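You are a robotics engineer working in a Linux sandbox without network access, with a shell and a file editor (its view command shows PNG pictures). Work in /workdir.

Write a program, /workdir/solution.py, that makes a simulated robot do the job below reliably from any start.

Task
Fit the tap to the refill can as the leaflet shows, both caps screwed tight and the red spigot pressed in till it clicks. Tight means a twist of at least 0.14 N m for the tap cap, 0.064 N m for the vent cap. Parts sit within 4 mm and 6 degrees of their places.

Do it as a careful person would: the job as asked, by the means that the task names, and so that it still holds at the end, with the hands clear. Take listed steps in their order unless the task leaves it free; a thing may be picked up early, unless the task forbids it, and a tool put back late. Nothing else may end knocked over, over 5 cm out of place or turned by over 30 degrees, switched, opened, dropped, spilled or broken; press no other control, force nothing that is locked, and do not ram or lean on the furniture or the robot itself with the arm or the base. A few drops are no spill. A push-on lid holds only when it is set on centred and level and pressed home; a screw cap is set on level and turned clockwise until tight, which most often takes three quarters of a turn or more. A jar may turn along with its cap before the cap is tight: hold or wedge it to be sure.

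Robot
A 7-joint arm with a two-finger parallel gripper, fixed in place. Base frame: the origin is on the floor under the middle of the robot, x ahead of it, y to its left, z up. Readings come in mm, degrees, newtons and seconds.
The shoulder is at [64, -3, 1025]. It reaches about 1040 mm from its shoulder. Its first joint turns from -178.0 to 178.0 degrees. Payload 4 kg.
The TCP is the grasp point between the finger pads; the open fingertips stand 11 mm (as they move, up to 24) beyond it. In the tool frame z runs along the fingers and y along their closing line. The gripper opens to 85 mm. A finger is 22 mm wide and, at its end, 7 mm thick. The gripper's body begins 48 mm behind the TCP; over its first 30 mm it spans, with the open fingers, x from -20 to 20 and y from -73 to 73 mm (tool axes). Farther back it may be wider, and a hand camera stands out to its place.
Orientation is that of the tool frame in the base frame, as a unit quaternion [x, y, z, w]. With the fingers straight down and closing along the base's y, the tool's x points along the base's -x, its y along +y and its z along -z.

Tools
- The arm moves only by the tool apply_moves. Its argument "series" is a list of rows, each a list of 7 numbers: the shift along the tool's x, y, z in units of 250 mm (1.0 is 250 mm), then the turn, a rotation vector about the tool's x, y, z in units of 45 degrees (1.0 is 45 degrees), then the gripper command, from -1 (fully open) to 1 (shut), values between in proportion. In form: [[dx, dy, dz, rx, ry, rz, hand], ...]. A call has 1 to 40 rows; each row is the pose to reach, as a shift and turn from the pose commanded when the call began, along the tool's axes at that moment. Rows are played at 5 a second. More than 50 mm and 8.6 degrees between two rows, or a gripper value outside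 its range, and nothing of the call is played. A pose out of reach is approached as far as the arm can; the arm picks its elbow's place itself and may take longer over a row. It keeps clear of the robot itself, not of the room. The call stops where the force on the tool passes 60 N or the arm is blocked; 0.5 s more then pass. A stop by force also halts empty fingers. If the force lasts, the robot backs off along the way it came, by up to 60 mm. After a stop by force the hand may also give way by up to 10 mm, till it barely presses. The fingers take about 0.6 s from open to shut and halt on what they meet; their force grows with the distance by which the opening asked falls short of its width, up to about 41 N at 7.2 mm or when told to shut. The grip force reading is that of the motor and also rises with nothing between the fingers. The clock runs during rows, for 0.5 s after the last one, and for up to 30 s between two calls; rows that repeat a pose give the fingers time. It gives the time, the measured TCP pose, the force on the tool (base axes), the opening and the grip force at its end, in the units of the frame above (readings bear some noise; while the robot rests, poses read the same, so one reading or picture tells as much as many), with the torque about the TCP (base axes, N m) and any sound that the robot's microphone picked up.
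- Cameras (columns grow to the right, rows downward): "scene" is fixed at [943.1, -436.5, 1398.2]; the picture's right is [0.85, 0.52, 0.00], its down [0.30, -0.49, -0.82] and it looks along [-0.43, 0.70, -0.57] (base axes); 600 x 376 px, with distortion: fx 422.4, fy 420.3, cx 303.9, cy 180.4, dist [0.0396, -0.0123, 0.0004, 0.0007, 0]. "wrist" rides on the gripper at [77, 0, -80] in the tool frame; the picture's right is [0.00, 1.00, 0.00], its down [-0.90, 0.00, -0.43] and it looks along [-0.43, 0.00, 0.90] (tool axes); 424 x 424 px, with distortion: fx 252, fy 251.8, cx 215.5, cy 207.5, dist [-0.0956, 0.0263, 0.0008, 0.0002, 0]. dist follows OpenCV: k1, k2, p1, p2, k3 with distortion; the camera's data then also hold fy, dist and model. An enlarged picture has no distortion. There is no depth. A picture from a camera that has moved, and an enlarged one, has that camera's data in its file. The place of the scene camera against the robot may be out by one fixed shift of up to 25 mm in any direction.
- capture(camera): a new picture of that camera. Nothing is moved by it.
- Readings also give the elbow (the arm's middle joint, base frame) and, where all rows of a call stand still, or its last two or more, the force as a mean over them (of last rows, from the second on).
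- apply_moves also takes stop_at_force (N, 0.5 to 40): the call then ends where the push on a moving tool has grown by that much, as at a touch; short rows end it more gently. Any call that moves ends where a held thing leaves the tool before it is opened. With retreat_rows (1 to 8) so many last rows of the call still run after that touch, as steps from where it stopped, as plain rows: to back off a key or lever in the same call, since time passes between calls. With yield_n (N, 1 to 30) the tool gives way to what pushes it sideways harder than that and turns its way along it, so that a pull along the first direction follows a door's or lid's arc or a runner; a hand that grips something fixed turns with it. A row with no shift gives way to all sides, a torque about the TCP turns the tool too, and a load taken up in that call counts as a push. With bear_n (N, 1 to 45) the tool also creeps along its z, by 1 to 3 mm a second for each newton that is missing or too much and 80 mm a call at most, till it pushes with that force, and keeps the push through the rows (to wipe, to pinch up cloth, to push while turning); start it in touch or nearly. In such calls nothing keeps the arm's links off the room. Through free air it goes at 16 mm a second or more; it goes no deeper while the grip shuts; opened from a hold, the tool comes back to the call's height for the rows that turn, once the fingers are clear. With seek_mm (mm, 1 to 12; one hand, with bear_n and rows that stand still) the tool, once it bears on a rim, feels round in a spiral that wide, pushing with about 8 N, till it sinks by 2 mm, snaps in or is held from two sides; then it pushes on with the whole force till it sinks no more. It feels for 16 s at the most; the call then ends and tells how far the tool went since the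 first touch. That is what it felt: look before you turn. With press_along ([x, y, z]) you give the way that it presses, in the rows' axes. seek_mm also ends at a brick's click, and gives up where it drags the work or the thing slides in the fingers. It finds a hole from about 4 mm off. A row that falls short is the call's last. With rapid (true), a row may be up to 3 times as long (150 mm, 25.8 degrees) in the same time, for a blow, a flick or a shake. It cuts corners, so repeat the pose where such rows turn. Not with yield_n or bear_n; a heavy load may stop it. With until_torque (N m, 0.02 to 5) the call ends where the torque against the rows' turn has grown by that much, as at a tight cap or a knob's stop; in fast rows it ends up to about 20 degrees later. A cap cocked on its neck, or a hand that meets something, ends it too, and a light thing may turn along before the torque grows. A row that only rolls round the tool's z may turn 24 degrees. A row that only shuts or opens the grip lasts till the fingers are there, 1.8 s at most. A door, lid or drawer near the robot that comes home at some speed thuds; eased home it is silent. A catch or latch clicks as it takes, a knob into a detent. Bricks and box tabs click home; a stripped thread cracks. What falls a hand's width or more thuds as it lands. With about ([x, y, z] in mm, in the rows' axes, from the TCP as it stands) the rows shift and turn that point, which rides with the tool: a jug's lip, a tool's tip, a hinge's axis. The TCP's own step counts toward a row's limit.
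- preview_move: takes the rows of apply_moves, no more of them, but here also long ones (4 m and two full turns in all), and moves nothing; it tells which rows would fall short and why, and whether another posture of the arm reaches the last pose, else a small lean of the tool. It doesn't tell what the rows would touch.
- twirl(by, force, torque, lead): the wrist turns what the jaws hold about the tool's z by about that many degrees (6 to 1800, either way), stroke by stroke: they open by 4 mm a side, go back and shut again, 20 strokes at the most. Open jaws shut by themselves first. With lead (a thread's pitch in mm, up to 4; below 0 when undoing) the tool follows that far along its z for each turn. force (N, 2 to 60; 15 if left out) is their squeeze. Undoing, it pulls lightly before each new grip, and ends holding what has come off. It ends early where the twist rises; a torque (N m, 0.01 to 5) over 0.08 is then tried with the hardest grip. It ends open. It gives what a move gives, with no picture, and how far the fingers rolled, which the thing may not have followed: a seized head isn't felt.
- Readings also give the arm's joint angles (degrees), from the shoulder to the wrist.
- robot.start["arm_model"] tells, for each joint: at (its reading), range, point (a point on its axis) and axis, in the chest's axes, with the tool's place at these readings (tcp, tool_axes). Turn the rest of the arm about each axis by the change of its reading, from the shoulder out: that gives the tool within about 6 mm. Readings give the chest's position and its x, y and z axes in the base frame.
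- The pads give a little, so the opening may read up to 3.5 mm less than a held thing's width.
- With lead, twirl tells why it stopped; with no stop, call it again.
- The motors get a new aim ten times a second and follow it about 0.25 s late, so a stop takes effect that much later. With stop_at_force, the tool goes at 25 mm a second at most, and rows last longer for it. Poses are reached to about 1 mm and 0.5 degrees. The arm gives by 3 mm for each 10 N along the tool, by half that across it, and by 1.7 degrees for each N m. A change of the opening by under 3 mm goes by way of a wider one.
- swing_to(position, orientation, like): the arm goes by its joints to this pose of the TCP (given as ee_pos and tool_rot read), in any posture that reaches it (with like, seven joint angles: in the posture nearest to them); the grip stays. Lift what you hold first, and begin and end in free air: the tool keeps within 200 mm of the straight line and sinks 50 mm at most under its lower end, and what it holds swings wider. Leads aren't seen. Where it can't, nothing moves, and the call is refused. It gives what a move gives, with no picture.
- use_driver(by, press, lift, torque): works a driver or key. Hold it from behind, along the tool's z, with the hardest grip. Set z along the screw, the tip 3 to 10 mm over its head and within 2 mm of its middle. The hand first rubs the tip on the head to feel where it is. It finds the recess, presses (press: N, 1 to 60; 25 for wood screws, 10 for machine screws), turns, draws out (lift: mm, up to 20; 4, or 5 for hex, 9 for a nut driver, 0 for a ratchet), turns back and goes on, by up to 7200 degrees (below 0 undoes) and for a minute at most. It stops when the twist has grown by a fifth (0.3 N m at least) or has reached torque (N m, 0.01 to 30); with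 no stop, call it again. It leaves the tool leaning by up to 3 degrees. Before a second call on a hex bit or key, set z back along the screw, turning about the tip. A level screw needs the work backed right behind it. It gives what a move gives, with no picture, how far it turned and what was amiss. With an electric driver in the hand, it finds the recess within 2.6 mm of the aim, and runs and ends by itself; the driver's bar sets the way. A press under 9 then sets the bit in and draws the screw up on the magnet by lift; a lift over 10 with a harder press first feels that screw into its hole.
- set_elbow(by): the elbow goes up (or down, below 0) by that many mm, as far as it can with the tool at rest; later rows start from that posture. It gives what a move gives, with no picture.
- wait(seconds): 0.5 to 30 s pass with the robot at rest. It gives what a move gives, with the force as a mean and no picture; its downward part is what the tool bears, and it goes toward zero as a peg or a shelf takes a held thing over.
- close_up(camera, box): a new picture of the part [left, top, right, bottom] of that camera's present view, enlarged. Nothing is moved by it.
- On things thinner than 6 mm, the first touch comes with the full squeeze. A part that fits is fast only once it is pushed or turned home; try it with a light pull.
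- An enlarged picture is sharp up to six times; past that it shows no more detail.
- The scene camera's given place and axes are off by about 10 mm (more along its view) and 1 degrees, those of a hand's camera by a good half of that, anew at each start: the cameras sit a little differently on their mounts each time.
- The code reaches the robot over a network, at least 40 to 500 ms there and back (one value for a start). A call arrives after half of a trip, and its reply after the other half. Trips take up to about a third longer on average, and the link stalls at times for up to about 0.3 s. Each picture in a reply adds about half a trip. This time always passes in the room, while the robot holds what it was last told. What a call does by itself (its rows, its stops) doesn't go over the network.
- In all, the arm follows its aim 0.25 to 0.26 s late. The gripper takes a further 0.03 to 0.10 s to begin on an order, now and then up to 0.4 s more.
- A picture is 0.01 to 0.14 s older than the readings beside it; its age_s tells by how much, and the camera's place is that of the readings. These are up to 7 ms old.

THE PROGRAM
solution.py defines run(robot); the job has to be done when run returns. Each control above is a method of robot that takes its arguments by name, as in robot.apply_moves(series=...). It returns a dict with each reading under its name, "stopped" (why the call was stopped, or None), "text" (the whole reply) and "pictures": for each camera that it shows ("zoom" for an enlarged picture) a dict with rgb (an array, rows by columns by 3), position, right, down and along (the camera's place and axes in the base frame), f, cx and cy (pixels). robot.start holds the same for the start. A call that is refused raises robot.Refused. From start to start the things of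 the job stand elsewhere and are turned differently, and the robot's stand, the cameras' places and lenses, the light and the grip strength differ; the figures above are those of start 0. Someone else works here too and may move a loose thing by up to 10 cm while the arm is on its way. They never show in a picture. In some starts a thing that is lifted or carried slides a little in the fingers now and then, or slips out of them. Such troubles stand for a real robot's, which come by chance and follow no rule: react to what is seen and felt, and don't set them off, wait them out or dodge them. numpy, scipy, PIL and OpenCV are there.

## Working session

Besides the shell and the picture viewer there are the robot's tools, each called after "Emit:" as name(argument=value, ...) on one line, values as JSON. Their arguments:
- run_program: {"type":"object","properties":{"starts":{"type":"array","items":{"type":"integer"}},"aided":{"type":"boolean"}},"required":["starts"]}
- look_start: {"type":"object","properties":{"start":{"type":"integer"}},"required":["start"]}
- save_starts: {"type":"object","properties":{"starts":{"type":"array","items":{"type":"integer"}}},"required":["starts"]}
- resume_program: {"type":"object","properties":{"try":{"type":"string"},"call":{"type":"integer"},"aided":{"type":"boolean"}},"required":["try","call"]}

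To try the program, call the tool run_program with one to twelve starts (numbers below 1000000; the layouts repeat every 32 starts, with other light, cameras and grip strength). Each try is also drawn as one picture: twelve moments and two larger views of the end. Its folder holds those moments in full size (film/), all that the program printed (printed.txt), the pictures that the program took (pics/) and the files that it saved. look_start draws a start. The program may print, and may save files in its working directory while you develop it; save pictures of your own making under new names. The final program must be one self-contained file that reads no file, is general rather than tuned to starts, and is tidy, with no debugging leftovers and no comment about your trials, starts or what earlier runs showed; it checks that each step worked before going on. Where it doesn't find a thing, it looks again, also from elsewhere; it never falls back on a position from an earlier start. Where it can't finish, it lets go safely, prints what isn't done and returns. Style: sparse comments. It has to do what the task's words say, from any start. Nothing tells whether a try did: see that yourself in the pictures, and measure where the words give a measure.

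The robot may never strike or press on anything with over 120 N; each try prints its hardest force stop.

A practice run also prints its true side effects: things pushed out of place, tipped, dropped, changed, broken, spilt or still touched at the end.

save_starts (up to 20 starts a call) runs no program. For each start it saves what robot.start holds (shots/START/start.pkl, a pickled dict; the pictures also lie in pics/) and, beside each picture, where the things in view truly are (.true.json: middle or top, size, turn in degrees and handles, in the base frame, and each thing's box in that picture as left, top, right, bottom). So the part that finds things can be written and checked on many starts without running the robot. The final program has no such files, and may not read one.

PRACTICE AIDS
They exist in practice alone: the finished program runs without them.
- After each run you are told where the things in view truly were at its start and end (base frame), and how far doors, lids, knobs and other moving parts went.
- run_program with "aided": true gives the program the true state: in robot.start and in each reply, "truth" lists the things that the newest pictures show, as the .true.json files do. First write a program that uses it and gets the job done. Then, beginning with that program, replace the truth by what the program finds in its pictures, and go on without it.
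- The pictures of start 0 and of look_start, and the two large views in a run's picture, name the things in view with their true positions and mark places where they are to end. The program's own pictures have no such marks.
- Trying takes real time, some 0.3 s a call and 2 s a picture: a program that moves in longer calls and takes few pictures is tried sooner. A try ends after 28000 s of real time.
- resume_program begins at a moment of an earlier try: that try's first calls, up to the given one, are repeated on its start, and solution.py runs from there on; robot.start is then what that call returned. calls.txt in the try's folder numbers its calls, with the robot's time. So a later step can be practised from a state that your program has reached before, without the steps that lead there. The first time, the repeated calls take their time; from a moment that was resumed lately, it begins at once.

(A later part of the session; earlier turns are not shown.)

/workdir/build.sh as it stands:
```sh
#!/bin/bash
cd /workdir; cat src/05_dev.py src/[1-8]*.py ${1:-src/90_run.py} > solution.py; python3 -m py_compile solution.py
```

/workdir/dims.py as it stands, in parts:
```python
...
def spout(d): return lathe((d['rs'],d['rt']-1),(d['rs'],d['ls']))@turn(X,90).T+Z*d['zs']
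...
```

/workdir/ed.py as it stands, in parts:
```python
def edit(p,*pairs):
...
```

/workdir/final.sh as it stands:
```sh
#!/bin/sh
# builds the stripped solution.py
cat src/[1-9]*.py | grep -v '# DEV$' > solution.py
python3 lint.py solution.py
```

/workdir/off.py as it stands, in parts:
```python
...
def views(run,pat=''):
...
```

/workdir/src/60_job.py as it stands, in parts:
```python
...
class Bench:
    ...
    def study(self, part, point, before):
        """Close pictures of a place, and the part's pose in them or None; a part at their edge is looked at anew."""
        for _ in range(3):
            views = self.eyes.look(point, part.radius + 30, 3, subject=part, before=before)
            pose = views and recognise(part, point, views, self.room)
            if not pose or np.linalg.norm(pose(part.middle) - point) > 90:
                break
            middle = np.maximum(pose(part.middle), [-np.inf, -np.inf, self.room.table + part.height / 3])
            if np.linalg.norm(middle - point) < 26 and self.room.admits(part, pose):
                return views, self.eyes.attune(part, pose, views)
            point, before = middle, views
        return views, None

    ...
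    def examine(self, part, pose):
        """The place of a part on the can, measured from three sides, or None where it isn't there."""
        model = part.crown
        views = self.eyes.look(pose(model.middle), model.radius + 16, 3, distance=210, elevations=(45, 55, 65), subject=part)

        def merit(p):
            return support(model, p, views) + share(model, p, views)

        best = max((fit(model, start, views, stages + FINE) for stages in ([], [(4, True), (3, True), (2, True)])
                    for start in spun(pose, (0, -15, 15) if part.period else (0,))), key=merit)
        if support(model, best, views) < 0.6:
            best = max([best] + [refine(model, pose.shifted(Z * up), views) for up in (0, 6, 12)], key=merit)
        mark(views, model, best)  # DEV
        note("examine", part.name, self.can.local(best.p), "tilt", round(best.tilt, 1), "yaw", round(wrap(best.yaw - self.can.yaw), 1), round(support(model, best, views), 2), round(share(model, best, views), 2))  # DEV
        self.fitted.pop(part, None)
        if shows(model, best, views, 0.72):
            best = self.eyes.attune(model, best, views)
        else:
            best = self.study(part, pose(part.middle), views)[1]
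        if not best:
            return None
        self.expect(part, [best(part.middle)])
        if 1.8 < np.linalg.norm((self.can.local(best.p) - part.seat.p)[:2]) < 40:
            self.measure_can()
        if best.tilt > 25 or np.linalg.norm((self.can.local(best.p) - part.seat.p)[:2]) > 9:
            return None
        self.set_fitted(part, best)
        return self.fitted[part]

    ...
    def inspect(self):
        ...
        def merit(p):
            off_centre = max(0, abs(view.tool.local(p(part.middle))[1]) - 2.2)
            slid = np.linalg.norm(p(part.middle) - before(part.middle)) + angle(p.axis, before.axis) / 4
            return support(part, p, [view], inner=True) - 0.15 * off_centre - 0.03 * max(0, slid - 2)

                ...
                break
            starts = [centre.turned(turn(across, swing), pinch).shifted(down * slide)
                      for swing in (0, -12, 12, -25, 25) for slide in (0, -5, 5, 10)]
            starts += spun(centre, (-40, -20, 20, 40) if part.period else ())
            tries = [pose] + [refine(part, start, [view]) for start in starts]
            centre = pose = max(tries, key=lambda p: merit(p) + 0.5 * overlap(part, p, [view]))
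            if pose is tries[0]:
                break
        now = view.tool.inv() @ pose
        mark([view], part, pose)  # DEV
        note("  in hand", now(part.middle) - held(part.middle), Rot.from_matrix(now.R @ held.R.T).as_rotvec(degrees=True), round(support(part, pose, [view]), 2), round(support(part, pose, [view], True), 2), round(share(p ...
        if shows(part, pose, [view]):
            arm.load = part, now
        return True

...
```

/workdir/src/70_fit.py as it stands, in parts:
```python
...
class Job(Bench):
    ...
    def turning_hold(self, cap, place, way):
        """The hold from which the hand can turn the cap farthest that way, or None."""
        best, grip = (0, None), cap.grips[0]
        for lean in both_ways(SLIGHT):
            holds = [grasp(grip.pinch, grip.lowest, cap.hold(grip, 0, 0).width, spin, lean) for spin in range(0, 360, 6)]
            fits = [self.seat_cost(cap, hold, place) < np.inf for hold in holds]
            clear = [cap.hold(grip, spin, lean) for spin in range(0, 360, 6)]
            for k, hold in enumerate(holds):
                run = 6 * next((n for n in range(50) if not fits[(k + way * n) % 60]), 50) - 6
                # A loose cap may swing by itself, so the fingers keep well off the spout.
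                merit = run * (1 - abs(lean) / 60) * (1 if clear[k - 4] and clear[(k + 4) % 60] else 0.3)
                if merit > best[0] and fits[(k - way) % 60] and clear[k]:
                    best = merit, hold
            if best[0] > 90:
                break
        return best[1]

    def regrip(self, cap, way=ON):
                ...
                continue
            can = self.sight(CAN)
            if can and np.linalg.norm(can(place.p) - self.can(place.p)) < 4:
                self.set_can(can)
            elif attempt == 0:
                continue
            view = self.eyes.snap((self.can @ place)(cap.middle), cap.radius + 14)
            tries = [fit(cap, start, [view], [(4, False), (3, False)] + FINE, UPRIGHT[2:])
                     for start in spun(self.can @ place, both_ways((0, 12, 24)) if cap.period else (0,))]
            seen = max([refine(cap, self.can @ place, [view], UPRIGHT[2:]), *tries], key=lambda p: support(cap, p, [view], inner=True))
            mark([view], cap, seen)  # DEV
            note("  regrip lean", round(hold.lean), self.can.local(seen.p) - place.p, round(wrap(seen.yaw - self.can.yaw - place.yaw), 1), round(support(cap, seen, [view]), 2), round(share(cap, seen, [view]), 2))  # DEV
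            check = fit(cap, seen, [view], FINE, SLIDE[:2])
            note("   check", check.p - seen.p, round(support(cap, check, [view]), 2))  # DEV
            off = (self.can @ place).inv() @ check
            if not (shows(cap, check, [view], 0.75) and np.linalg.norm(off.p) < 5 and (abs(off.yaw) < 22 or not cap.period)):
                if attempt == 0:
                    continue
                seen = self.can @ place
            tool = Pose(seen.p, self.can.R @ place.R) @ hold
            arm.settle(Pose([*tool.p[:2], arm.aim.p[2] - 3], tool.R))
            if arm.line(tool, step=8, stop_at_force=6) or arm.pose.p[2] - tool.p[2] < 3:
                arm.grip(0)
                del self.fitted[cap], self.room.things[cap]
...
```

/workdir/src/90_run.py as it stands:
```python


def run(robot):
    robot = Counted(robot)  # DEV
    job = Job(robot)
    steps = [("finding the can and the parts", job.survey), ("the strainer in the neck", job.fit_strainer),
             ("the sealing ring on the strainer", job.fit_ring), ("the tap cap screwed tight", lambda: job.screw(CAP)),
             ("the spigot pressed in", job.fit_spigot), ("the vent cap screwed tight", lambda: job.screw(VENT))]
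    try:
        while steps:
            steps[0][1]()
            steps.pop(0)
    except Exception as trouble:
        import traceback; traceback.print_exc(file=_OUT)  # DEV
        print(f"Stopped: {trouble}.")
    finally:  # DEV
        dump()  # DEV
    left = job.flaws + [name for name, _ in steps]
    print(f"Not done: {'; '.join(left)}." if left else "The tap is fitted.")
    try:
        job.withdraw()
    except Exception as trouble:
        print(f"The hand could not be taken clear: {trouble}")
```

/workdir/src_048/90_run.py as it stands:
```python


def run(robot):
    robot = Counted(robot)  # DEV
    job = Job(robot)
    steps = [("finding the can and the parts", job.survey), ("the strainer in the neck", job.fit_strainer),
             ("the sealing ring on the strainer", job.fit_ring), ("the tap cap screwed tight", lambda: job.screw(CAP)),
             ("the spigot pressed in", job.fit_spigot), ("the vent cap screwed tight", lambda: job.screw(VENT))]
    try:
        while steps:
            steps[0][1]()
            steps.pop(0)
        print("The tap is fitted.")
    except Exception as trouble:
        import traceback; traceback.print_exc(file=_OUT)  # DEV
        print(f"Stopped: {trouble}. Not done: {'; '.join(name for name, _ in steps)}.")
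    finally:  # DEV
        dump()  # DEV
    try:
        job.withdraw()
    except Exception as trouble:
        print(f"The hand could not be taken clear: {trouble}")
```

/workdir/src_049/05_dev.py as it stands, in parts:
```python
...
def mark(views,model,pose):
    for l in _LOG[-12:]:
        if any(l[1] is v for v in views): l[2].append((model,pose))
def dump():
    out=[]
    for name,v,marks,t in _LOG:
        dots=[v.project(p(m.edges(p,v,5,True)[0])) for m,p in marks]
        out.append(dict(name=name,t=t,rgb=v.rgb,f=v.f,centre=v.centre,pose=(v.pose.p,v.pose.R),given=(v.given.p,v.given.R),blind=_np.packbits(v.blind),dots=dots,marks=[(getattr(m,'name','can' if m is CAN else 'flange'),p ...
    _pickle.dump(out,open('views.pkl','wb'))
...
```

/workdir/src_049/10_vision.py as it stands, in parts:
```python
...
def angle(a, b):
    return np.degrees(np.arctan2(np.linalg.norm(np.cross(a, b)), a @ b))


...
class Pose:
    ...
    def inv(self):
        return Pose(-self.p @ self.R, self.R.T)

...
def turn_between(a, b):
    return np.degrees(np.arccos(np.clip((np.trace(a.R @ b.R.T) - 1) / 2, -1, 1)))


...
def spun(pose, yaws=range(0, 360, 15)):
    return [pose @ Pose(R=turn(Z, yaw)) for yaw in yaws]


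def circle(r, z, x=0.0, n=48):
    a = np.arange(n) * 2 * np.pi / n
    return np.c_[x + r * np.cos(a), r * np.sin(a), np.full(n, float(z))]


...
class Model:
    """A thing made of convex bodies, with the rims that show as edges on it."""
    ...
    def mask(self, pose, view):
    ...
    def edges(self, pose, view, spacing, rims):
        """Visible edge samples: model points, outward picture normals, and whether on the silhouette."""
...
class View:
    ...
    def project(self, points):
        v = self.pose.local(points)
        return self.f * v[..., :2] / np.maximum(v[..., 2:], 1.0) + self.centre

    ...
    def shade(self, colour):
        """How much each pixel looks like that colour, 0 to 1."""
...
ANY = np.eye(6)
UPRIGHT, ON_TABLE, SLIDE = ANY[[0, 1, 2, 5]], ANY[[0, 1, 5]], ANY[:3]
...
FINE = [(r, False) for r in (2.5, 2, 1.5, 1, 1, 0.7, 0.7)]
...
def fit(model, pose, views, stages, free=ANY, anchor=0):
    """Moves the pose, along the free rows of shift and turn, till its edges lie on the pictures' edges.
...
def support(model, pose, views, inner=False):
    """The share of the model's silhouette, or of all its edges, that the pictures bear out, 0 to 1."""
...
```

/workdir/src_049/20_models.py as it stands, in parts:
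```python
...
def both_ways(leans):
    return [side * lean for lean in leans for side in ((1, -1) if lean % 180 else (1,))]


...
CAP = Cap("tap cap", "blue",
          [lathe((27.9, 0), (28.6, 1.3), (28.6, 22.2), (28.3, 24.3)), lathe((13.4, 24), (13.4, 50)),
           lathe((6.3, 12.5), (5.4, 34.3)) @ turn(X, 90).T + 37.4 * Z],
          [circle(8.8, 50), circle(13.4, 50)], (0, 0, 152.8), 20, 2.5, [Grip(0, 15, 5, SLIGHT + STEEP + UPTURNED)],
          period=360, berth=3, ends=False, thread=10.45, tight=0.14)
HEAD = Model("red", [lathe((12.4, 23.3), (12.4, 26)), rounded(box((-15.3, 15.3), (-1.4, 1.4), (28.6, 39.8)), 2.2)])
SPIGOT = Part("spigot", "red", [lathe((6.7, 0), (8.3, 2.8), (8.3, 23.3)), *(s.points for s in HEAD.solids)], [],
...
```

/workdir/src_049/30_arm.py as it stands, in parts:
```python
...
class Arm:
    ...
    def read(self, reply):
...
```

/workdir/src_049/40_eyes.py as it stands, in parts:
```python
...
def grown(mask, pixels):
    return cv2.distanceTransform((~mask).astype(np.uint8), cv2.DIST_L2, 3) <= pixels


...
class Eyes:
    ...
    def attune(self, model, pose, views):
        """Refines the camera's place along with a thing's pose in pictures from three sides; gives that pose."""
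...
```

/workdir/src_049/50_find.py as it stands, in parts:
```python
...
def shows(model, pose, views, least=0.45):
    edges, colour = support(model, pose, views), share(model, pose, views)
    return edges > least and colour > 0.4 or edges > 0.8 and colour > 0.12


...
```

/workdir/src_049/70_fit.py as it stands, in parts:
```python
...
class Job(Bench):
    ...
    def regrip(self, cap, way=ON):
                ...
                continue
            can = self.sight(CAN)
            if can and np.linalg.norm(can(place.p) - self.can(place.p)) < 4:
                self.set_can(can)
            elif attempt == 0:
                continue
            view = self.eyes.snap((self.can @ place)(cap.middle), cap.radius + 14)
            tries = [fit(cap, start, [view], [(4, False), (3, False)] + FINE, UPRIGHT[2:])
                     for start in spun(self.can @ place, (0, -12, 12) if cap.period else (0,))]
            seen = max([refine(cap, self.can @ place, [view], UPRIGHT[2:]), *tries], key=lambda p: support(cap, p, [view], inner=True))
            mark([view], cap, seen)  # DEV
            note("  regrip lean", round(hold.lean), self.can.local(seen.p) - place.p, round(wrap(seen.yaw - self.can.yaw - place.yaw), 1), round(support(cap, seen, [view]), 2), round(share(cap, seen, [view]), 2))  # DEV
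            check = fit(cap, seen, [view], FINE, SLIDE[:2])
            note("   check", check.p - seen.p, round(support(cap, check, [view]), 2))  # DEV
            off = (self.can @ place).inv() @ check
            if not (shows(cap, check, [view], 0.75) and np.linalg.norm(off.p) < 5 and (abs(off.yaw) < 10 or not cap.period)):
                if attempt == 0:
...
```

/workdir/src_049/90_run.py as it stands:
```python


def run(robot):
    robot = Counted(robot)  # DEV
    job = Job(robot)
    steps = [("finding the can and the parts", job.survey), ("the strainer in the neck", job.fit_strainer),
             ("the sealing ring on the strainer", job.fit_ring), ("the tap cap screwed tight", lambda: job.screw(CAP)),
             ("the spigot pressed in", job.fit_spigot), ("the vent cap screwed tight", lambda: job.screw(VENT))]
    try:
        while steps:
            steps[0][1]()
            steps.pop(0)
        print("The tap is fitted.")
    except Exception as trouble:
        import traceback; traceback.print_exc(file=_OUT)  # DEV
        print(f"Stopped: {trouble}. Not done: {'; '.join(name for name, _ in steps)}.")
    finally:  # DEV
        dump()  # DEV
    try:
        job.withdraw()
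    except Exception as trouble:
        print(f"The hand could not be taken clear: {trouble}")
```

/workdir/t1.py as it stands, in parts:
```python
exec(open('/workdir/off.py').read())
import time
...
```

View /workdir/v/m.png

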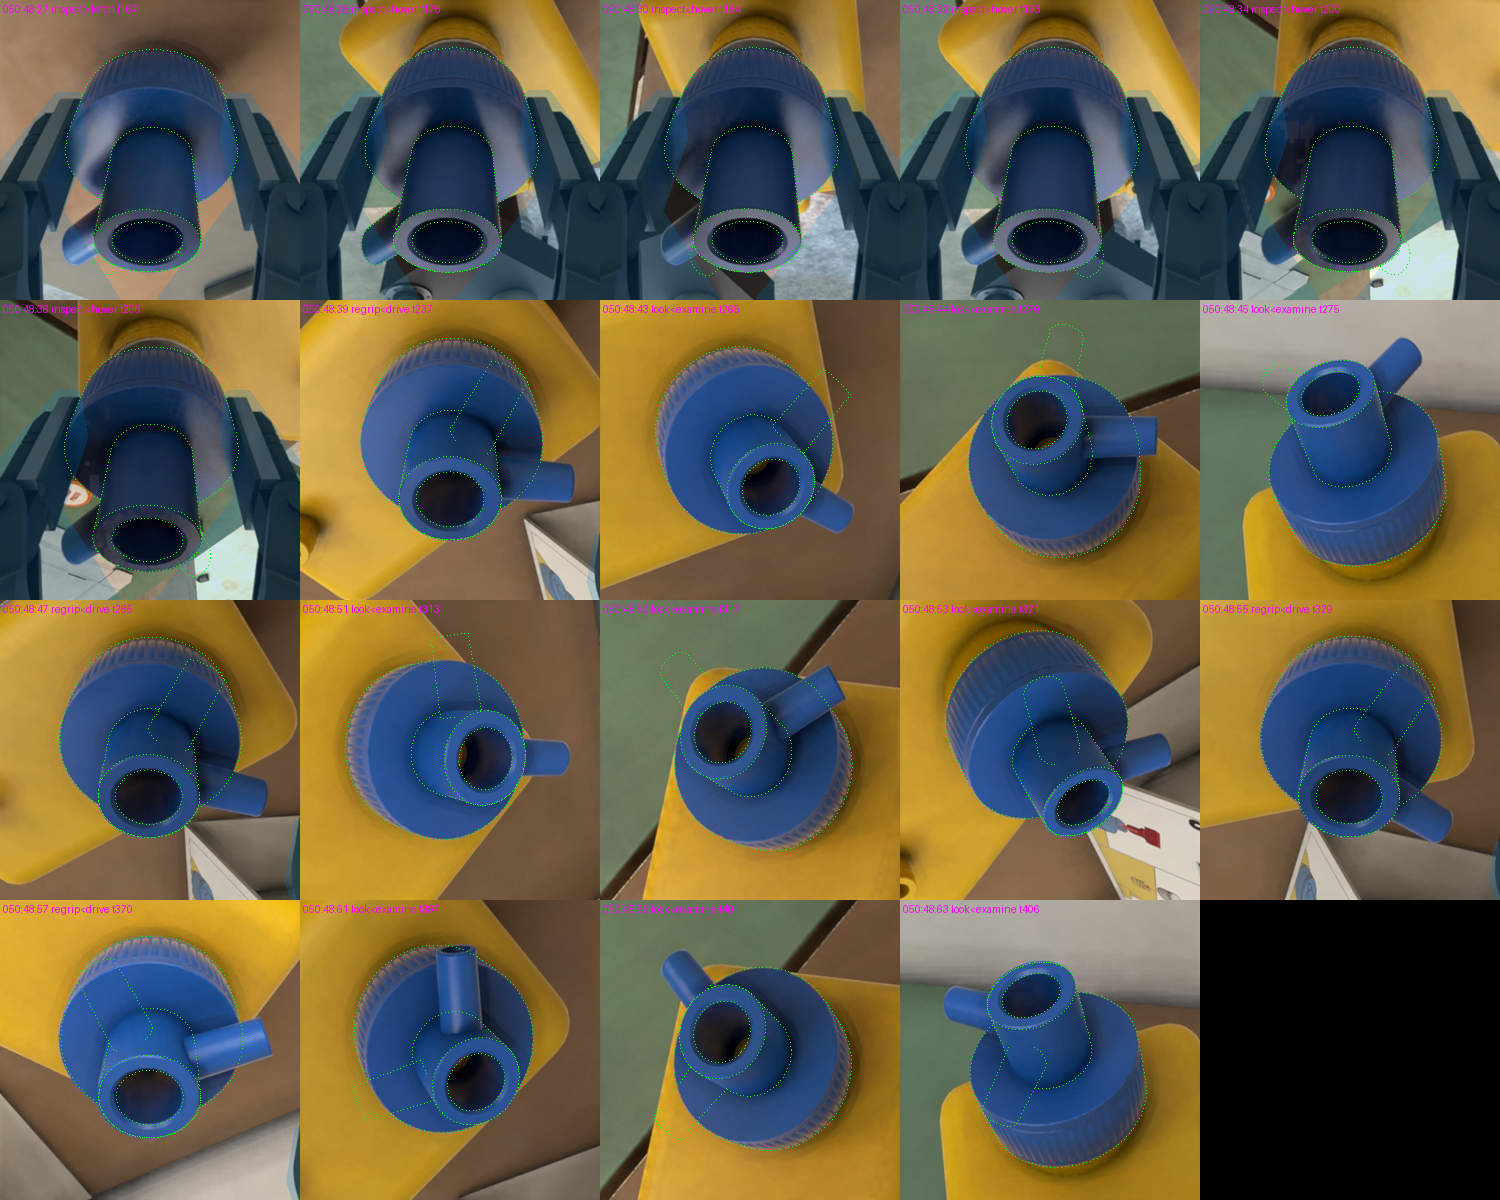

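```bash
cd /workdir; cat off.py; grep -n "def spun" -A4 src/*.py; grep -n "def mask" -A16 src/10_vision.py; grep -n "def shade" -A28 src/10_vision.py;  grep -n "def scale" -A4 src/10_vision.py; sed -n 1,22p src/50_find.py; sed -n 205,290p src/50_find.py; ls runs/*/views.pkl | wc -l; df -h /workdir | tail -1
```

```text
# offline helper: exec this, then views(run)
import os,glob,pickle
os.chdir('/tmp')
for f in sorted(glob.glob('/workdir/src/[0-8]*.py')): exec(open(f).read())
os.chdir('/workdir')
note=print
def views(run,pat=''):
    import re
    out=[]
    for i,l in enumerate(pickle.load(open(glob.glob('/workdir/runs/%03d_start%s/views.pkl'%(int(str(run).split(':')[0]),(str(run)+':*').split(':')[1]))[0],'rb'))):
        if not re.search(pat,l['name']): continue
        p,R=l['given'];v=View(dict(rgb=l['rgb'],f=l['f'],cx=l['centre'][0]+.5,cy=l['centre'][1]+.5,position=p,right=R[:,0],down=R[:,1],along=R[:,2]))
        v.pose=Pose(*l['pose']);H,W=l['rgb'].shape[:2];v.blind=np.unpackbits(l['blind'])[:H*W].reshape(H,W)>0;v.name=l['name'];v.marks=l['marks'];v.i=i;v.t=l['t']
        out.append(v)
    return out
def truth(start):
    import json
    d={}
    for c in ('scene','wrist'):
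        for t in json.load(open(f'/workdir/shots/{start%32}/pics/000_{c}.true.json'))['things']: d[t['name']]=t
    return d
def montage(ims,nc,name='/workdir/v/m.png'):
    from PIL import Image
    H=max(i.shape[0] for i in ims);W=max(i.shape[1] for i in ims);M=Image.new('RGB',(W*nc,H*((len(ims)+nc-1)//nc)))
    for j,i in enumerate(ims): M.paste(Image.fromarray(i if i.dtype==np.uint8 else (np.clip(i,0,1)*255).astype(np.uint8)),((j%nc)*W,(j//nc)*H))
    M.save(name)
src/10_vision.py:99:def spun(pose, yaws=range(0, 360, 15)):
src/10_vision.py-100-    return [pose @ Pose(R=turn(Z, yaw)) for yaw in yaws]
src/10_vision.py-101-
src/10_vision.py-102-
src/10_vision.py-103-def circle(r, z, x=0.0, n=48):
164:    def mask(self, pose, view):
165-        mask = np.zeros(view.rgb.shape[:2], np.uint8)
166-        patches = [(uv, 1) for _, uv in self.outlines(pose, view)]
167-        if self.hole is not None:
168-            patches.append((view.project(pose(self.hole)), 0))
169-        for uv, value in patches:
170-            cv2.fillConvexPoly(mask, np.round(np.clip(uv, -9000, 9000) * 8).astype(np.int32), value, shift=3)
171-        return mask > 0
172-
173-    def edges(self, pose, view, spacing, rims):
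174-        """Visible edge samples: model points, outward picture normals, and whether on the silhouette."""
175-        loops = list(self.outlines(pose, view))
176-        if rims:
177-            loops += [(rim, view.project(pose(rim))) for rim in self.rims]
178-        points, normals, owner = [], [], []
179-        for k, (loop, uv) in enumerate(loops):
180-            step = np.roll(uv, -1, 0) - uv
238:    def shade(self, colour):
239-        """How much each pixel looks like that colour, 0 to 1."""
240-        if colour not in self.shades:
241-            r, g, b = np.moveaxis(self.smooth + 4, 2, 0)
242-            grey = ramp(b / r, 0.66, 0.80) * ramp(r / b, 0.66, 0.8) * ramp(r / g, 0.83, 0.93)
243-            self.shades[colour] = {
244-                "blue": lambda: ramp(b / r, 1.2, 1.7) * ramp(b / g, 1.15, 1.4),
245-                "red": lambda: ramp(r / np.maximum(g, b), 1.8, 2.5),
246-                "yellow": lambda: ramp(b / g, 0.52, 0.40) * ramp(g / r, 0.55, 0.66) * ramp(g / r, 1.1, 0.98),
247-                "green": lambda: ramp(g / r, 1.3, 1.7) * ramp(g / b, 1.1, 1.3),
248-                "wood": lambda: ramp(b / r, 0.76, 0.68) * ramp(g / r, 0.92, 0.86) * ramp(g / r, 0.5, 0.58),
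249-                "mat": lambda: ramp(g / r, 1.1, 1.25) * ramp(g / b, 1.05, 1.15),
250-                "white": lambda: grey * ramp(g, 25, 50),
251-                "black": lambda: (ramp(b / r, 0.45, 0.65) * (1 - self.shade("blue"))
252-                                  * ramp(np.maximum(r, b) / np.median(r[~self.blind]), 0.85, 0.6)),
253-            }[colour]().astype(np.float32)
254-        return self.shades[colour]
255-
256-
257-def match(model, pose, view, reach, by_colour):
258-    """Finds, for each edge sample, how far along its normal the picture shows that edge."""
259-    scale = view.scale(pose(model.middle))
260-    points, normals, outer = model.edges(pose, view, 14 if by_colour else 7, not by_colour)
261-    if not len(points):
262-        return None
263-    uv = view.project(pose(points))
264-    half = max(reach * scale, 2.5)
265-    n = int(min(np.ceil(half), 14))
266-    offsets = np.arange(-n - 1, n + 2) * half / n
226:    def scale(self, point):
227-        """Pixels for each mm at that point."""
228-        return self.f / max(self.pose.local(point)[2], 20.0)
229-
230-    def sample(self, image, uv, outside=0.0):


# ---------------------------------------------------------------- finding things

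def overlap(model, pose, views):
    """How well the model's outline and the patch of its colour cover each other, 0 to 1."""
    shares = []
    for view in views:
        inside = model.mask(pose, view)
        around = grown(inside, 0.35 * model.radius * view.scale(pose(model.middle))) & ~inside & ~view.blind
        inside &= ~view.blind
        if inside.sum() > 100:
            shade = view.shade(model.colour)
            shares.append(shade[inside].sum() / (inside.sum() + shade[around].sum()))
    return float(np.mean(shares)) if shares else 0.0


def share(model, pose, views):
    """How much of the model's patch in the pictures has its colour, 0 to 1."""
    shades = np.concatenate([[], *(view.shade(model.colour)[model.mask(pose, view) & ~view.blind] for view in views)])
    return float(shades.mean()) if len(shades) > 100 else 0.0

    hull = ConvexHull(spots[:, :2], qhull_options="QJ")
    lengths = np.linalg.norm(np.diff(hull.points[hull.simplices], axis=1)[:, 0], axis=1)
    return hull.equations[(lengths * (hull.equations @ [*shoulder[:2], 1] > 0)).argmax()]


def rating(part, pose, views):
    return support(part, pose, views) + 0.5 * overlap(part, pose, views)


def shows(model, pose, views, least=0.45):
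    edges, colour = support(model, pose, views), share(model, pose, views)
    return edges > least and colour > 0.4 or edges > 0.8 and colour > 0.12


def refine(part, pose, views, free=ANY):
    """The pose fitted from a guess that is some millimetres off."""
    coarse = [(min(reach, 4.5) if part is RING else reach, True) for reach, _ in COARSE]
    tries = [fit(part, pose, views, coarse + FINE, free), fit(part, pose, views, [(4, False), (3, False)] + FINE, free)]
    return max(tries, key=lambda p: rating(part, p, views))


def hollow_up(pose, views):
    """Whether the vent cap is the other way round: its hollow shows dark, and a groove runs round its closed end."""
    def light(points):
        return np.log(view.sample(view.smooth, view.project(pose(points)))[..., 1] + 4)

    evidence = 0.0
    for view in views:
        eye = unit(pose.local(view.pose.p) - VENT.middle)
        if abs(eye[2]) > 0.62:
            end = VENT.height * (eye[2] > 0)
            hollow, rim = light([circle(r, end, n=16) for r in (3, 5.5, 8)]), light([circle(10.6, end)])
            evidence += eye[2] * (np.median(rim) - np.percentile(hollow, 25) - 0.3)
        else:
            wall = np.array([np.roll(circle(12.5, z, n=72), 10, 0)[:21] for z in np.arange(0.5, 16.6, 0.25)])
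            wall = light(wall @ turn(Z, heading(eye)).T).mean(1)
            groove = (wall[:-8] + wall[8:]) / 2 - wall[4:-4]
            evidence += 4 * (groove[:16].max() - groove[-16:].max())
    return evidence > 0


def ring_guesses(middle, views):
    """The poses near that point, at any slant, in which the ring would lie on black in all pictures."""
    steps, rim = np.arange(-62, 63, 2.0), 11
    cells = (middle + box(steps, steps, steps)).reshape(len(steps), -1, 3)
    black = np.min([v.sample(v.shade("black"), v.project(cells), 0.4) for v in views], axis=0).reshape([len(steps)] * 3)
    cells, found = cells.reshape(*black.shape, 3)[rim:-rim, rim:-rim, rim:-rim].reshape(-1, 3), []

    def along(points):
        return np.mean([black[tuple(slice(rim + k, len(steps) - rim + k) for k in cell)]
                        for cell in np.round(points / 2).astype(int)], axis=0)

    for tilt in range(0, 91, 15):
        for R in (turn(Z, way) @ turn(Y, tilt) for way in range(0, 360 if tilt else 1, 15)):
            score = along(circle(20.3, 0, n=20) @ R.T) - 0.5 * along(circle(8, 0, n=4) @ R.T)
            found.append((score.max(), Pose(cells[score.argmax()] - R @ RING.middle, R)))
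    return [pose for _, pose in sorted(found, key=lambda pair: -pair[0])[:5]]


def recognise(part, middle, views, room):
    """The part's pose near that point, whichever way it lies, or None."""
    def guesses(axes):
        for axis, yaw in itertools.product(axes, range(0, part.period or 1, 45)):
            R = shortest_turn(Z, axis) @ turn(Z, yaw)
            yield fit(part, Pose(middle - R @ part.middle, R), views, [(14, True)] * (0 if part is RING else 3), SLIDE)

    def rated(guess, free=ANY):
        pose = fit(part, refine(part, guess, views, free), views, FINE)
        return rating(part, pose, views) - 0.3 * (not room.admits(part, pose)), pose

    def top(pairs):
        return max(pairs, key=lambda pair: pair[0])

    def polished(best):
        for _ in range(3):
            score, pose = best
            near = [pose.turned(turn(axis, 12), pose(part.middle)) for axis in circle(1, 0, n=4) @ pose.R.T]
            best = top([(score + 0.02, pose), *map(rated, near + spun(pose, range(30, part.period, 30)))])
            if best[1] is pose:
                return score, pose
        return best

    best = top(rated(guess, UPRIGHT) for guess in guesses([Z]))
    if 0.75 < best[0] < 1.3:
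        best = polished(best)
    if best[0] < 1.2:
61
/dev/vda        252G  4.0G   78G   5% /
```

```bash
cd /workdir; cat > /tmp/e.py <<'E'
exec(open('/workdir/ed.py').read())
edit('20_models.py',('HEAD = Model("red"','''BARREL, SPOUT = Model("blue", [s.points for s in CAP.solids[:2]]), Model("blue", [CAP.solids[2].points])
HEAD = Model("red"'''))
edit('50_find.py',('def hollow_up(','''def spouted(part, pose, views, free=ANY):
    """The pose; that of the tap cap is turned till its spout covers the blue that shows beside its barrel."""
    if part is not CAP:
        return pose
    turns = np.arange(-180, 180, 4)
    gains = -np.minimum(np.abs(turns), 40) / 4
    for view in views:
        scale = view.scale(pose(SPOUT.middle * Z))
        blue = np.where(view.blind | grown(BARREL.mask(pose, view), scale), 0, view.shade("blue") - 0.3)
        gains += [blue[SPOUT.mask(turned, view)].sum() / scale ** 2 for turned in spun(pose, turns)]
    by = turns[gains.argmax()]
    if abs(by) > 4: note("  !! spout turned", by, round(gains.max(), 1), round(gains[45], 1))  # DEV
    return fit(CAP, spun(pose, [by])[0], views, FINE, free) if abs(by) > 4 else pose


def hollow_up('''))
E
python3 /tmp/e.py; cat > t58.py <<'E'
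exec(open('/workdir/off.py').read())
import sys,time
log=[]
note=lambda *a: log.append(a)
ims=[];cnt={}
runs=sorted(glob.glob('/workdir/runs/*/views.pkl'))[int(sys.argv[1])::int(sys.argv[2])]
for f in runs:
    d=f.split('/')[3];run=d[:3]+':'+d.split('start')[1]
    try: vs=[v for v in views(run,'inspect|regrip|examine|study') if any(m[0]=='tap cap' for m in v.marks)]
    except Exception as e: print(run,e);continue
    groups={}
    for v in vs:
        m=[m for m in v.marks if m[0]=='tap cap'][-1];groups.setdefault(m[1].tobytes(),(Pose(m[1],m[2]),[]))[1].append(v)
    for pose,g in groups.values():
        if not shows(CAP,pose,g): continue
        log.clear();t=time.time();p=spouted(CAP,pose,g);t=time.time()-t
        k=g[0].name.split('<')[g[0].name.startswith('look')];c=cnt.setdefault(k,[0,0]);c[0]+=1
        if p is not pose:
            c[1]+=1;by=(pose.inv()@p).yaw
            print(run,g[0].i,k,'t%d'%g[0].t,log[0][1:],'->',round(by,1),'sup %.2f %.2f'%(support(CAP,pose,g),support(CAP,p,g)),'%.1fs'%t)
            v=g[0];im=v.rgb.copy()
            for q,col in((pose,(255,0,0)),(p,(0,255,0))):
                for u in v.project(q(CAP.edges(q,v,5,True)[0])): cv2.circle(im,(int(u[0]),int(u[1])),2,col,-1)
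            im=cv2.resize(im,(240,240),interpolation=cv2.INTER_AREA);cv2.putText(im,f'{run}:{v.i} {by:.0f}',(2,12),0,.45,(255,0,255),1)
            if ':48' not in run or k=='inspect': ims.append(im)
print(cnt);pickle.dump(ims,open(f'/tmp/ims{sys.argv[1]}.pkl','wb'))
E
(OMP_NUM_THREADS=1 python3 t58.py 0 2 > /tmp/a0.txt 2>&1 & OMP_NUM_THREADS=1 python3 t58.py 1 2 > /tmp/a1.txt 2>&1; wait); cat /tmp/a0.txt /tmp/a1.txt | sed 's/np.int64//;s/np.float64//g' | sort | cut -c1-130
```

```text
019:11 10 examine t583 ((92), (192.1), (-64.3)) -> 89.9 sup 0.83 0.99 0.1s
049:48 103 examine t637 ((-100), (178.8), (-57.6)) -> -102.0 sup 0.88 0.99 0.1s
049:48 107 regrip t655 ((-92), (39.5), (0.0)) -> -92.8 sup 0.79 0.98 0.0s
049:48 111 examine t684 ((-112), (181.4), (-43.0)) -> -114.0 sup 0.85 0.96 0.1s
049:48 115 regrip t706 ((-124), (42.5), (-16.3)) -> -125.6 sup 0.58 1.00 0.0s
049:48 119 examine t723 ((-100), (176.5), (-40.2)) -> -98.5 sup 0.89 1.00 0.1s
049:48 123 regrip t742 ((-96), (41.8), (0.0)) -> -97.7 sup 0.88 0.99 0.0s
049:48 127 examine t772 ((-80), (145.5), (-56.6)) -> -82.3 sup 0.83 0.93 0.1s
049:48 131 regrip t788 ((-96), (36.4), (-0.1)) -> -96.0 sup 0.88 0.98 0.0s
049:48 135 examine t805 ((-104), (189.2), (-53.7)) -> -103.8 sup 0.90 0.98 0.1s
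049:48 139 regrip t826 ((-96), (37.5), (0.0)) -> -95.2 sup 0.85 0.98 0.0s
049:48 143 examine t857 ((-108), (182.3), (-47.4)) -> -110.0 sup 0.88 0.97 0.1s
049:48 151 examine t895 ((-96), (181.4), (-40.3)) -> -95.1 sup 0.89 0.99 0.1s
049:48 155 regrip t913 ((-88), (36.9), (0.0)) -> -87.7 sup 0.68 0.98 0.0s
049:48 159 examine t941 ((-68), (143.0), (-47.7)) -> -70.4 sup 0.87 0.98 0.1s
049:48 38 inspect t238 ((8), (-0.8), (-2.9)) -> 13.7 sup 0.97 0.94 0.0s
049:48 40 inspect t262 ((8), (0.3), (-1.9)) -> 8.5 sup 0.92 0.93 0.0s
049:48 49 regrip t315 ((-100), (81.7), (0.0)) -> -101.0 sup 0.99 1.00 0.0s
049:48 53 examine t334 ((-96), (216.8), (-105.5)) -> -95.9 sup 0.84 0.96 0.1s
049:48 57 regrip t355 ((-116), (64.7), (0.0)) -> -117.9 sup 0.93 1.00 0.0s
049:48 59 regrip t398 ((-100), (41.5), (0.0)) -> -99.2 sup 0.60 0.99 0.0s
049:48 63 examine t428 ((-112), (196.2), (-41.0)) -> -112.0 sup 0.90 0.99 0.1s
049:48 67 regrip t447 ((-124), (40.2), (-16.7)) -> -126.8 sup 0.56 0.98 0.0s
049:48 71 examine t464 ((-112), (169.2), (-54.2)) -> -112.0 sup 0.89 0.99 0.1s
049:48 75 regrip t483 ((-92), (45.7), (0.0)) -> -92.4 sup 0.92 0.98 0.0s
049:48 79 examine t514 ((-100), (192.5), (-40.1)) -> -101.5 sup 0.90 1.00 0.1s
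049:48 83 regrip t530 ((-100), (45.3), (0.0)) -> -102.3 sup 0.78 0.98 0.0s
049:48 87 examine t557 ((-100), (156.3), (-66.7)) -> -100.6 sup 0.84 0.95 0.1s
049:48 95 examine t603 ((-76), (149.7), (-52.7)) -> -78.1 sup 0.88 0.99 0.1s
049:48 99 regrip t619 ((-92), (38.3), (0.0)) -> -92.1 sup 0.89 0.98 0.0s
049:56 105 examine t693 ((-176), (202.6), (-67.1)) -> -176.8 sup 0.86 1.00 0.1s
050:48 101 examine t623 ((-72), (133.9), (-56.0)) -> -71.3 sup 0.88 0.98 0.1s
050:48 105 regrip t641 ((-84), (18.6), (-0.4)) -> -86.8 sup 0.73 1.00 0.0s
050:48 110 regrip t686 ((-88), (49.8), (-28.3)) -> -89.5 sup 0.81 0.99 0.0s
050:48 114 examine t717 ((-100), (118.2), (-34.8)) -> -99.8 sup 0.90 0.99 0.1s
050:48 118 regrip t735 ((-124), (27.0), (-27.6)) -> -123.0 sup 0.79 1.00 0.0s
050:48 122 examine t752 ((-104), (88.4), (-47.5)) -> -102.8 sup 0.88 0.98 0.1s
050:48 126 regrip t769 ((-128), (26.2), (-27.8)) -> -127.0 sup 0.83 1.00 0.0s
050:48 132 examine t814 ((-120), (98.3), (-64.5)) -> -120.2 sup 0.88 0.99 0.1s
050:48 27 inspect t166 ((-16), (6.1), (-4.2)) -> -19.9 sup 0.94 0.96 0.0s
050:48 30 inspect t184 ((-12), (2.5), (-3.6)) -> -6.4 sup 0.94 0.95 0.0s
050:48 39 regrip t237 ((-68), (64.2), (0.0)) -> -69.7 sup 0.91 0.99 0.0s
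050:48 43 examine t265 ((-80), (204.5), (-98.7)) -> -81.6 sup 0.84 1.00 0.1s
050:48 47 regrip t285 ((-80), (72.4), (0.0)) -> -80.8 sup 0.78 0.99 0.0s
050:48 51 examine t312 ((-104), (221.5), (-71.7)) -> -103.0 sup 0.86 0.98 0.1s
050:48 55 regrip t329 ((-96), (81.8), (-0.1)) -> -95.6 sup 0.93 0.99 0.0s
050:48 57 regrip t370 ((-92), (32.3), (0.0)) -> -95.1 sup 0.67 0.99 0.0s
050:48 61 examine t397 ((-100), (165.4), (-48.7)) -> -98.7 sup 0.90 0.97 0.1s
050:48 65 regrip t416 ((-100), (37.5), (0.0)) -> -99.9 sup 0.45 0.98 0.0s
050:48 69 examine t443 ((-100), (167.1), (-47.8)) -> -101.9 sup 0.91 0.98 0.1s
050:48 73 regrip t463 ((-92), (43.3), (0.0)) -> -93.2 sup 0.47 0.99 0.0s
050:48 77 examine t490 ((-92), (169.6), (-54.4)) -> -94.4 sup 0.89 0.96 0.1s
050:48 81 regrip t510 ((-100), (31.8), (-3.1)) -> -102.6 sup 0.48 0.99 0.0s
050:48 85 examine t537 ((-92), (165.7), (-54.5)) -> -94.4 sup 0.88 0.98 0.1s
050:48 89 regrip t555 ((-68), (32.5), (0.0)) -> -68.7 sup 0.52 1.00 0.0s
050:48 93 examine t573 ((-96), (179.7), (-54.1)) -> -97.3 sup 0.90 1.00 0.1s
050:48 97 regrip t591 ((-88), (34.2), (0.0)) -> -87.8 sup 0.47 0.99 0.0s
050:52 63 study t374 ((-32), (19.0), (0.0)) -> -30.8 sup 0.99 1.00 0.1s
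{'inspect': [44, 4], 'examine': [34, 26], 'study': [8, 0], 'regrip': [48, 26]}
{'inspect': [49, 0], 'regrip': [69, 0], 'examine': [16, 1], 'study': [10, 1]}
```

```bash
cd /workdir; cat > /tmp/e.py <<'E'
exec(open('/workdir/ed.py').read())
edit('50_find.py',
('gains = -np.minimum(np.abs(turns), 40) / 4','gains = 8 * (turns == 0) - np.minimum(np.abs(turns), 40) / 4'),
('    if abs(by) > 4: note','    if by: note'),
('if abs(by) > 4 else pose','if by else pose'))
edit('60_job.py',
('return views, self.eyes.attune(part, pose, views)','return views, self.eyes.attune(part, spouted(part, pose, views), views)'),
('''for up in (0, 6, 12)], key=merit)
''','''for up in (0, 6, 12)], key=merit)
        best = spouted(part, best, views)
'''),
('''            slid = np.linalg.norm(p(part.middle) - before(part.middle)) + angle(p.axis, before.axis) / 4
''','''            turned = turn_between(p, before) if part is CAP else angle(p.axis, before.axis)
            slid = np.linalg.norm(p(part.middle) - before(part.middle)) + turned / 4
'''),
('''        now = view.tool.inv() @ pose
''','''        pose = spouted(part, pose, [view])
        now = view.tool.inv() @ pose
'''))
edit('70_fit.py',
('''                # A loose cap may swing by itself, so the fingers keep well off the spout.
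                merit = run * (1 - abs(lean) / 60) * (1 if clear[k - 4] and clear[(k + 4) % 60] else 0.3)
''','''                merit = run * (1 - abs(lean) / 60) * (1 if clear[k - 2] and clear[(k + 2) % 60] else 0.5)
'''),
('both_ways((0, 12, 24)) if cap.period','(0, -12, 12) if cap.period'),
('''            mark([view], cap, seen)  # DEV
''','''            seen = spouted(cap, seen, [view], UPRIGHT[2:])
            mark([view], cap, seen)  # DEV
'''),
('(abs(off.yaw) < 22 or not cap.period)','(abs(off.yaw) < 12 or not cap.period)'))
E
python3 /tmp/e.py; sed -n '/def inspect/,/return True/p' src/60_job.py; grep -n "def turn_between" -A3 src/10_vision.py; grep -n "^def fit" -A22 src/10_vision.py; grep -h "in hand" runs/04[5-9]_start*/notes.txt runs/050*/notes.txt | awk '$NF>55 && $NF<58' | sed 's/.*\] \[\(.*\)\].*/\1/' | awk '{printf "%.0f ", $3}'
```

```text
    def inspect(self):
        """Measures how the part sits in the fingers; tells whether it is still there."""
        arm = self.arm
        if not arm.holds():
            return False
        part, held = arm.load
        view = self.eyes.snap(arm.pose(held(part.middle)), part.radius + 14, at_load=True)
        before = view.tool @ held

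        def merit(p):
            off_centre = max(0, abs(view.tool.local(p(part.middle))[1]) - 2.2)
            turned = turn_between(p, before) if part is CAP else angle(p.axis, before.axis)
            slid = np.linalg.norm(p(part.middle) - before(part.middle)) + turned / 4
            return support(part, p, [view], inner=True) - 0.15 * off_centre - 0.03 * max(0, slid - 2)

        pose = fit(part, before, [view], FINE, anchor=0.5)
        pinch, centre, across = view.tool(Z * (tip(arm.width) - 6)), before, view.tool.R[:, 1]
        down = unit(across * across[2] - Z + 1e-3 * view.tool.axis)
        for _ in range(3):
            if merit(pose) > 0.8:
                break
            starts = [centre.turned(turn(across, swing), pinch).shifted(down * slide)
                      for swing in (0, -12, 12, -25, 25) for slide in (0, -5, 5, 10)]
            starts += spun(centre, (-40, -20, 20, 40) if part.period else ())
            tries = [pose] + [refine(part, start, [view]) for start in starts]
            centre = pose = max(tries, key=lambda p: merit(p) + 0.5 * overlap(part, p, [view]))
            if pose is tries[0]:
                break
        pose = spouted(part, pose, [view])
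        now = view.tool.inv() @ pose
        mark([view], part, pose)  # DEV
        note("  in hand", now(part.middle) - held(part.middle), Rot.from_matrix(now.R @ held.R.T).as_rotvec(degrees=True), round(support(part, pose, [view]), 2), round(support(part, pose, [view], True), 2), round(share(part, pose, [view]), 2), arm.width)  # DEV
        if shows(part, pose, [view]):
            arm.load = part, now
        return True
87:def turn_between(a, b):
88-    return np.degrees(np.arccos(np.clip((np.trace(a.R @ b.R.T) - 1) / 2, -1, 1)))
89-
90-
332:def fit(model, pose, views, stages, free=ANY, anchor=0):
333-    """Moves the pose, along the free rows of shift and turn, till its edges lie on the pictures' edges.
334-
335-    The anchor holds it back, with the weight of so many edge samples.
336-    """
337-    moved = np.zeros(len(free))
338-    for reach, by_colour in stages:
339-        rows = misses(model, pose, views, reach, by_colour)
340-        if not len(rows):
341-            break
342-        step, _ = robust_step(rows, free, reach, (0.15 + anchor) * np.eye(len(free)), anchor * moved)
343-        moved += step
344-        pose = stepped(model, pose, step @ free)
345-    return pose
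346-
347-
348-def support(model, pose, views, inner=False):
349-    """The share of the model's silhouette, or of all its edges, that the pictures bear out, 0 to 1."""
350-    hits = []
351-    for view in views:
352-        m = match(model, pose, view, 1.2, False)
353-        if m:
354-            near = np.abs(m["miss"]) < max(0.45, 1.0 / m["scale"])
0 0 -0 0 -1 -0 1 0 -0 -0 1 7 0 0 0 0 0 0 0 0 -0 -0 -3 -4 -0 -1 0 0 -0 0 0 -0 -0 -1 1 -1 -0 1 0 -1 -0 -0 0 0 0 -0 0 -0 -0 0 -1 -0 0 0 0 -0 -0 0 0 0 -3 0 1 -0 -0 1 0 -54 -12 -15 -0 -0 -0 0 0 0 -1 -0 -1 1 -1 -0 2 -2 0 -0 -0 -0 -20 20 -19 -47 -4 -0 -0 -0 -1 1 -1 2 0 0 1 0 0 -2 -0 -1 -0 1 -4 -1 1 0 -0 
```

```bash
cd /workdir; ./final.sh; cp solution.py final_050.py; ./build.sh; grep -c INJECT solution.py
```

```text
UNDEFINED top pairs
2233 lines; longest 135 ; over 130: [2052]
suspect: [(88, 'return np.degrees(np.arccos(np.clip((np.trace(a.R @ b.R.T) -')]
0
```

Emit:
run_program(starts=[48,80,53,59,81,82])

```text
start 48: the program ran to its end; ended at 805 s after 370 calls; force stops 0; side effects: none; picture: runs/051_start48/film.png
truly, at the start (base frame, mm): refill can middle [451.0, 438.0, 823.0], turned -105.0 degrees; strainer cup middle [749.0, 131.0, 771.0], turned -135.0 degrees; sealing ring middle [629.0, 89.0, 764.0], turned -58.0 degrees; tap cap middle [556.0, 286.0, 765.0], turned -51.0 degrees; tap spigot middle [727.0, 189.0, 771.0], turned -53.0 degrees; vent cap middle [812.0, 96.0, 758.0], turned -73.0 degrees; soap bar middle [67.0, 534.0, 751.0], turned -41.0 degrees; sample flask middle [133.0, 594.0, 750.0], turned -48.0 degrees
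truly, at the end (base frame, mm): refill can middle [450.0, 439.0, 823.0], turned -107.0 degrees; tap cap middle [465.0, 502.0, 918.0], turned -106.0 degrees; tap spigot middle [468.0, 501.0, 941.0], turned 74.0 degrees; vent cap middle [441.0, 410.0, 896.0], turned -115.0 degrees; soap bar middle [67.0, 534.0, 751.0], turned -41.0 degrees; sample flask middle [133.0, 594.0, 750.0], turned -48.0 degrees
The tap is fitted.

start 80: the program ran to its end; ended at 847 s after 394 calls; force stops 0; side effects: none; picture: runs/051_start80/film.png
truly, at the start (base frame, mm): refill can middle [451.0, 438.0, 823.0], turned -105.0 degrees; strainer cup middle [749.0, 131.0, 771.0], turned -135.0 degrees; sealing ring middle [629.0, 89.0, 764.0], turned -58.0 degrees; tap cap middle [556.0, 286.0, 765.0], turned -51.0 degrees; tap spigot middle [727.0, 189.0, 771.0], turned -53.0 degrees; vent cap middle [812.0, 96.0, 758.0], turned -73.0 degrees; soap bar middle [67.0, 534.0, 751.0], turned -41.0 degrees; sample flask middle [133.0, 594.0, 750.0], turned -48.0 degrees; soap paste tub middle [197.0, 663.0, 750.0], turned -45.0 degrees
truly, at the end (base frame, mm): refill can middle [448.0, 437.0, 823.0], turned -107.0 degrees; tap cap middle [464.0, 500.0, 918.0], turned -107.0 degrees; tap spigot middle [467.0, 499.0, 941.0], turned -107.0 degrees; vent cap middle [439.0, 408.0, 896.0], turned -120.0 degrees; soap bar middle [67.0, 534.0, 751.0], turned -41.0 degrees; sample flask middle [133.0, 594.0, 750.0], turned -48.0 degrees; soap paste tub middle [197.0, 663.0, 750.0], turned -45.0 degrees
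The tap is fitted.

start 53: the program ran to its end; ended at 639 s after 353 calls; force stops 0; side effects: none; picture: runs/051_start53/film.png
truly, at the start (base frame, mm): refill can middle [359.0, 477.0, 823.0], turned -165.0 degrees; strainer cup middle [627.0, 25.0, 761.0], turned 105.0 degrees; sealing ring middle [535.0, 181.0, 764.0], turned -48.0 degrees; tap cap middle [419.0, 315.0, 765.0], turned 144.0 degrees; tap spigot middle [669.0, 241.0, 771.0], turned 56.0 degrees; vent cap middle [502.0, 296.0, 748.0], turned 155.0 degrees
truly, at the end (base frame, mm): refill can middle [360.0, 477.0, 823.0], turned -165.0 degrees; tap cap middle [422.0, 497.0, 918.0], turned -165.0 degrees; tap spigot middle [423.0, 494.0, 941.0], turned 15.0 degrees; vent cap middle [331.0, 469.0, 896.0], turned 85.0 degrees
The tap is fitted.

start 59: the program ran to its end; ended at 808 s after 431 calls; force stops 0; side effects: none; picture: runs/051_start59/film.png
truly, at the start (base frame, mm): refill can middle [341.0, 567.0, 823.0], turned 179.0 degrees; strainer cup middle [698.0, 59.0, 761.0], turned 20.0 degrees; sealing ring middle [603.0, 238.0, 764.0], turned -45.0 degrees; tap cap middle [454.0, 373.0, 765.0], turned 78.0 degrees; tap spigot middle [796.0, 184.0, 752.0], turned 44.0 degrees; vent cap middle [533.0, 420.0, 748.0], turned -85.0 degrees; soap bar middle [67.0, 675.0, 751.0], turned -41.0 degrees; sample flask middle [133.0, 736.0, 750.0], turned -48.0 degrees
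truly, at the end (base frame, mm): refill can middle [340.0, 563.0, 823.0], turned 169.0 degrees; tap cap middle [405.0, 554.0, 918.0], turned 171.0 degrees; tap spigot middle [404.0, 550.0, 941.0], turned 172.0 degrees; vent cap middle [311.0, 568.0, 896.0], turned -109.0 degrees; soap bar middle [67.0, 675.0, 751.0], turned -41.0 degrees; sample flask middle [133.0, 736.0, 750.0], turned -48.0 degrees
The tap is fitted.

start 81: the program ran to its end; ended at 678 s after 349 calls; force stops 0; side effects: none; picture: runs/051_start81/film.png
truly, at the start (base frame, mm): refill can middle [327.0, 430.0, 823.0], turned 105.0 degrees; strainer cup middle [754.0, 64.0, 761.0], turned -89.0 degrees; sealing ring middle [529.0, 175.0, 764.0], turned -41.0 degrees; tap cap middle [491.0, 328.0, 765.0], turned -115.0 degrees; tap spigot middle [580.0, 219.0, 771.0], turned 121.0 degrees; vent cap middle [431.0, 288.0, 748.0], turned -110.0 degrees; tap parts board middle [600.0, 192.0, 758.0], turned -41.0 degrees; tap leaflet middle [731.0, 391.0, 873.0], turned -45.0 degrees
truly, at the end (base frame, mm): refill can middle [326.0, 430.0, 823.0], turned 106.0 degrees; tap cap middle [347.0, 368.0, 918.0], turned 107.0 degrees; tap spigot middle [344.0, 367.0, 941.0], turned 107.0 degrees; vent cap middle [318.0, 458.0, 896.0], turned -115.0 degrees; tap parts board middle [600.0, 192.0, 758.0], turned -41.0 degrees; tap leaflet middle [731.0, 391.0, 873.0], turned -45.0 degrees
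The tap is fitted.

start 82: the program ran to its end; ended at 621 s after 345 calls; force stops 0; side effects: none; picture: runs/051_start82/film.png
truly, at the start (base frame, mm): refill can middle [300.0, 508.0, 823.0], turned -97.0 degrees; strainer cup middle [613.0, 64.0, 761.0], turned 116.0 degrees; sealing ring middle [469.0, 205.0, 764.0], turned -49.0 degrees; tap cap middle [374.0, 341.0, 765.0], turned 93.0 degrees; tap spigot middle [563.0, 309.0, 771.0], turned 165.0 degrees; vent cap middle [709.0, 156.0, 748.0], turned -90.0 degrees; soap bar middle [-39.0, 640.0, 751.0], turned -41.0 degrees
truly, at the end (base frame, mm): refill can middle [299.0, 507.0, 823.0], turned -98.0 degrees; tap cap middle [304.0, 572.0, 918.0], turned -96.0 degrees; tap spigot middle [308.0, 571.0, 941.0], turned -95.0 degrees; vent cap middle [295.0, 477.0, 896.0], turned -62.0 degrees; soap bar middle [-39.0, 640.0, 751.0], turned -41.0 degrees
The tap is fitted.
```

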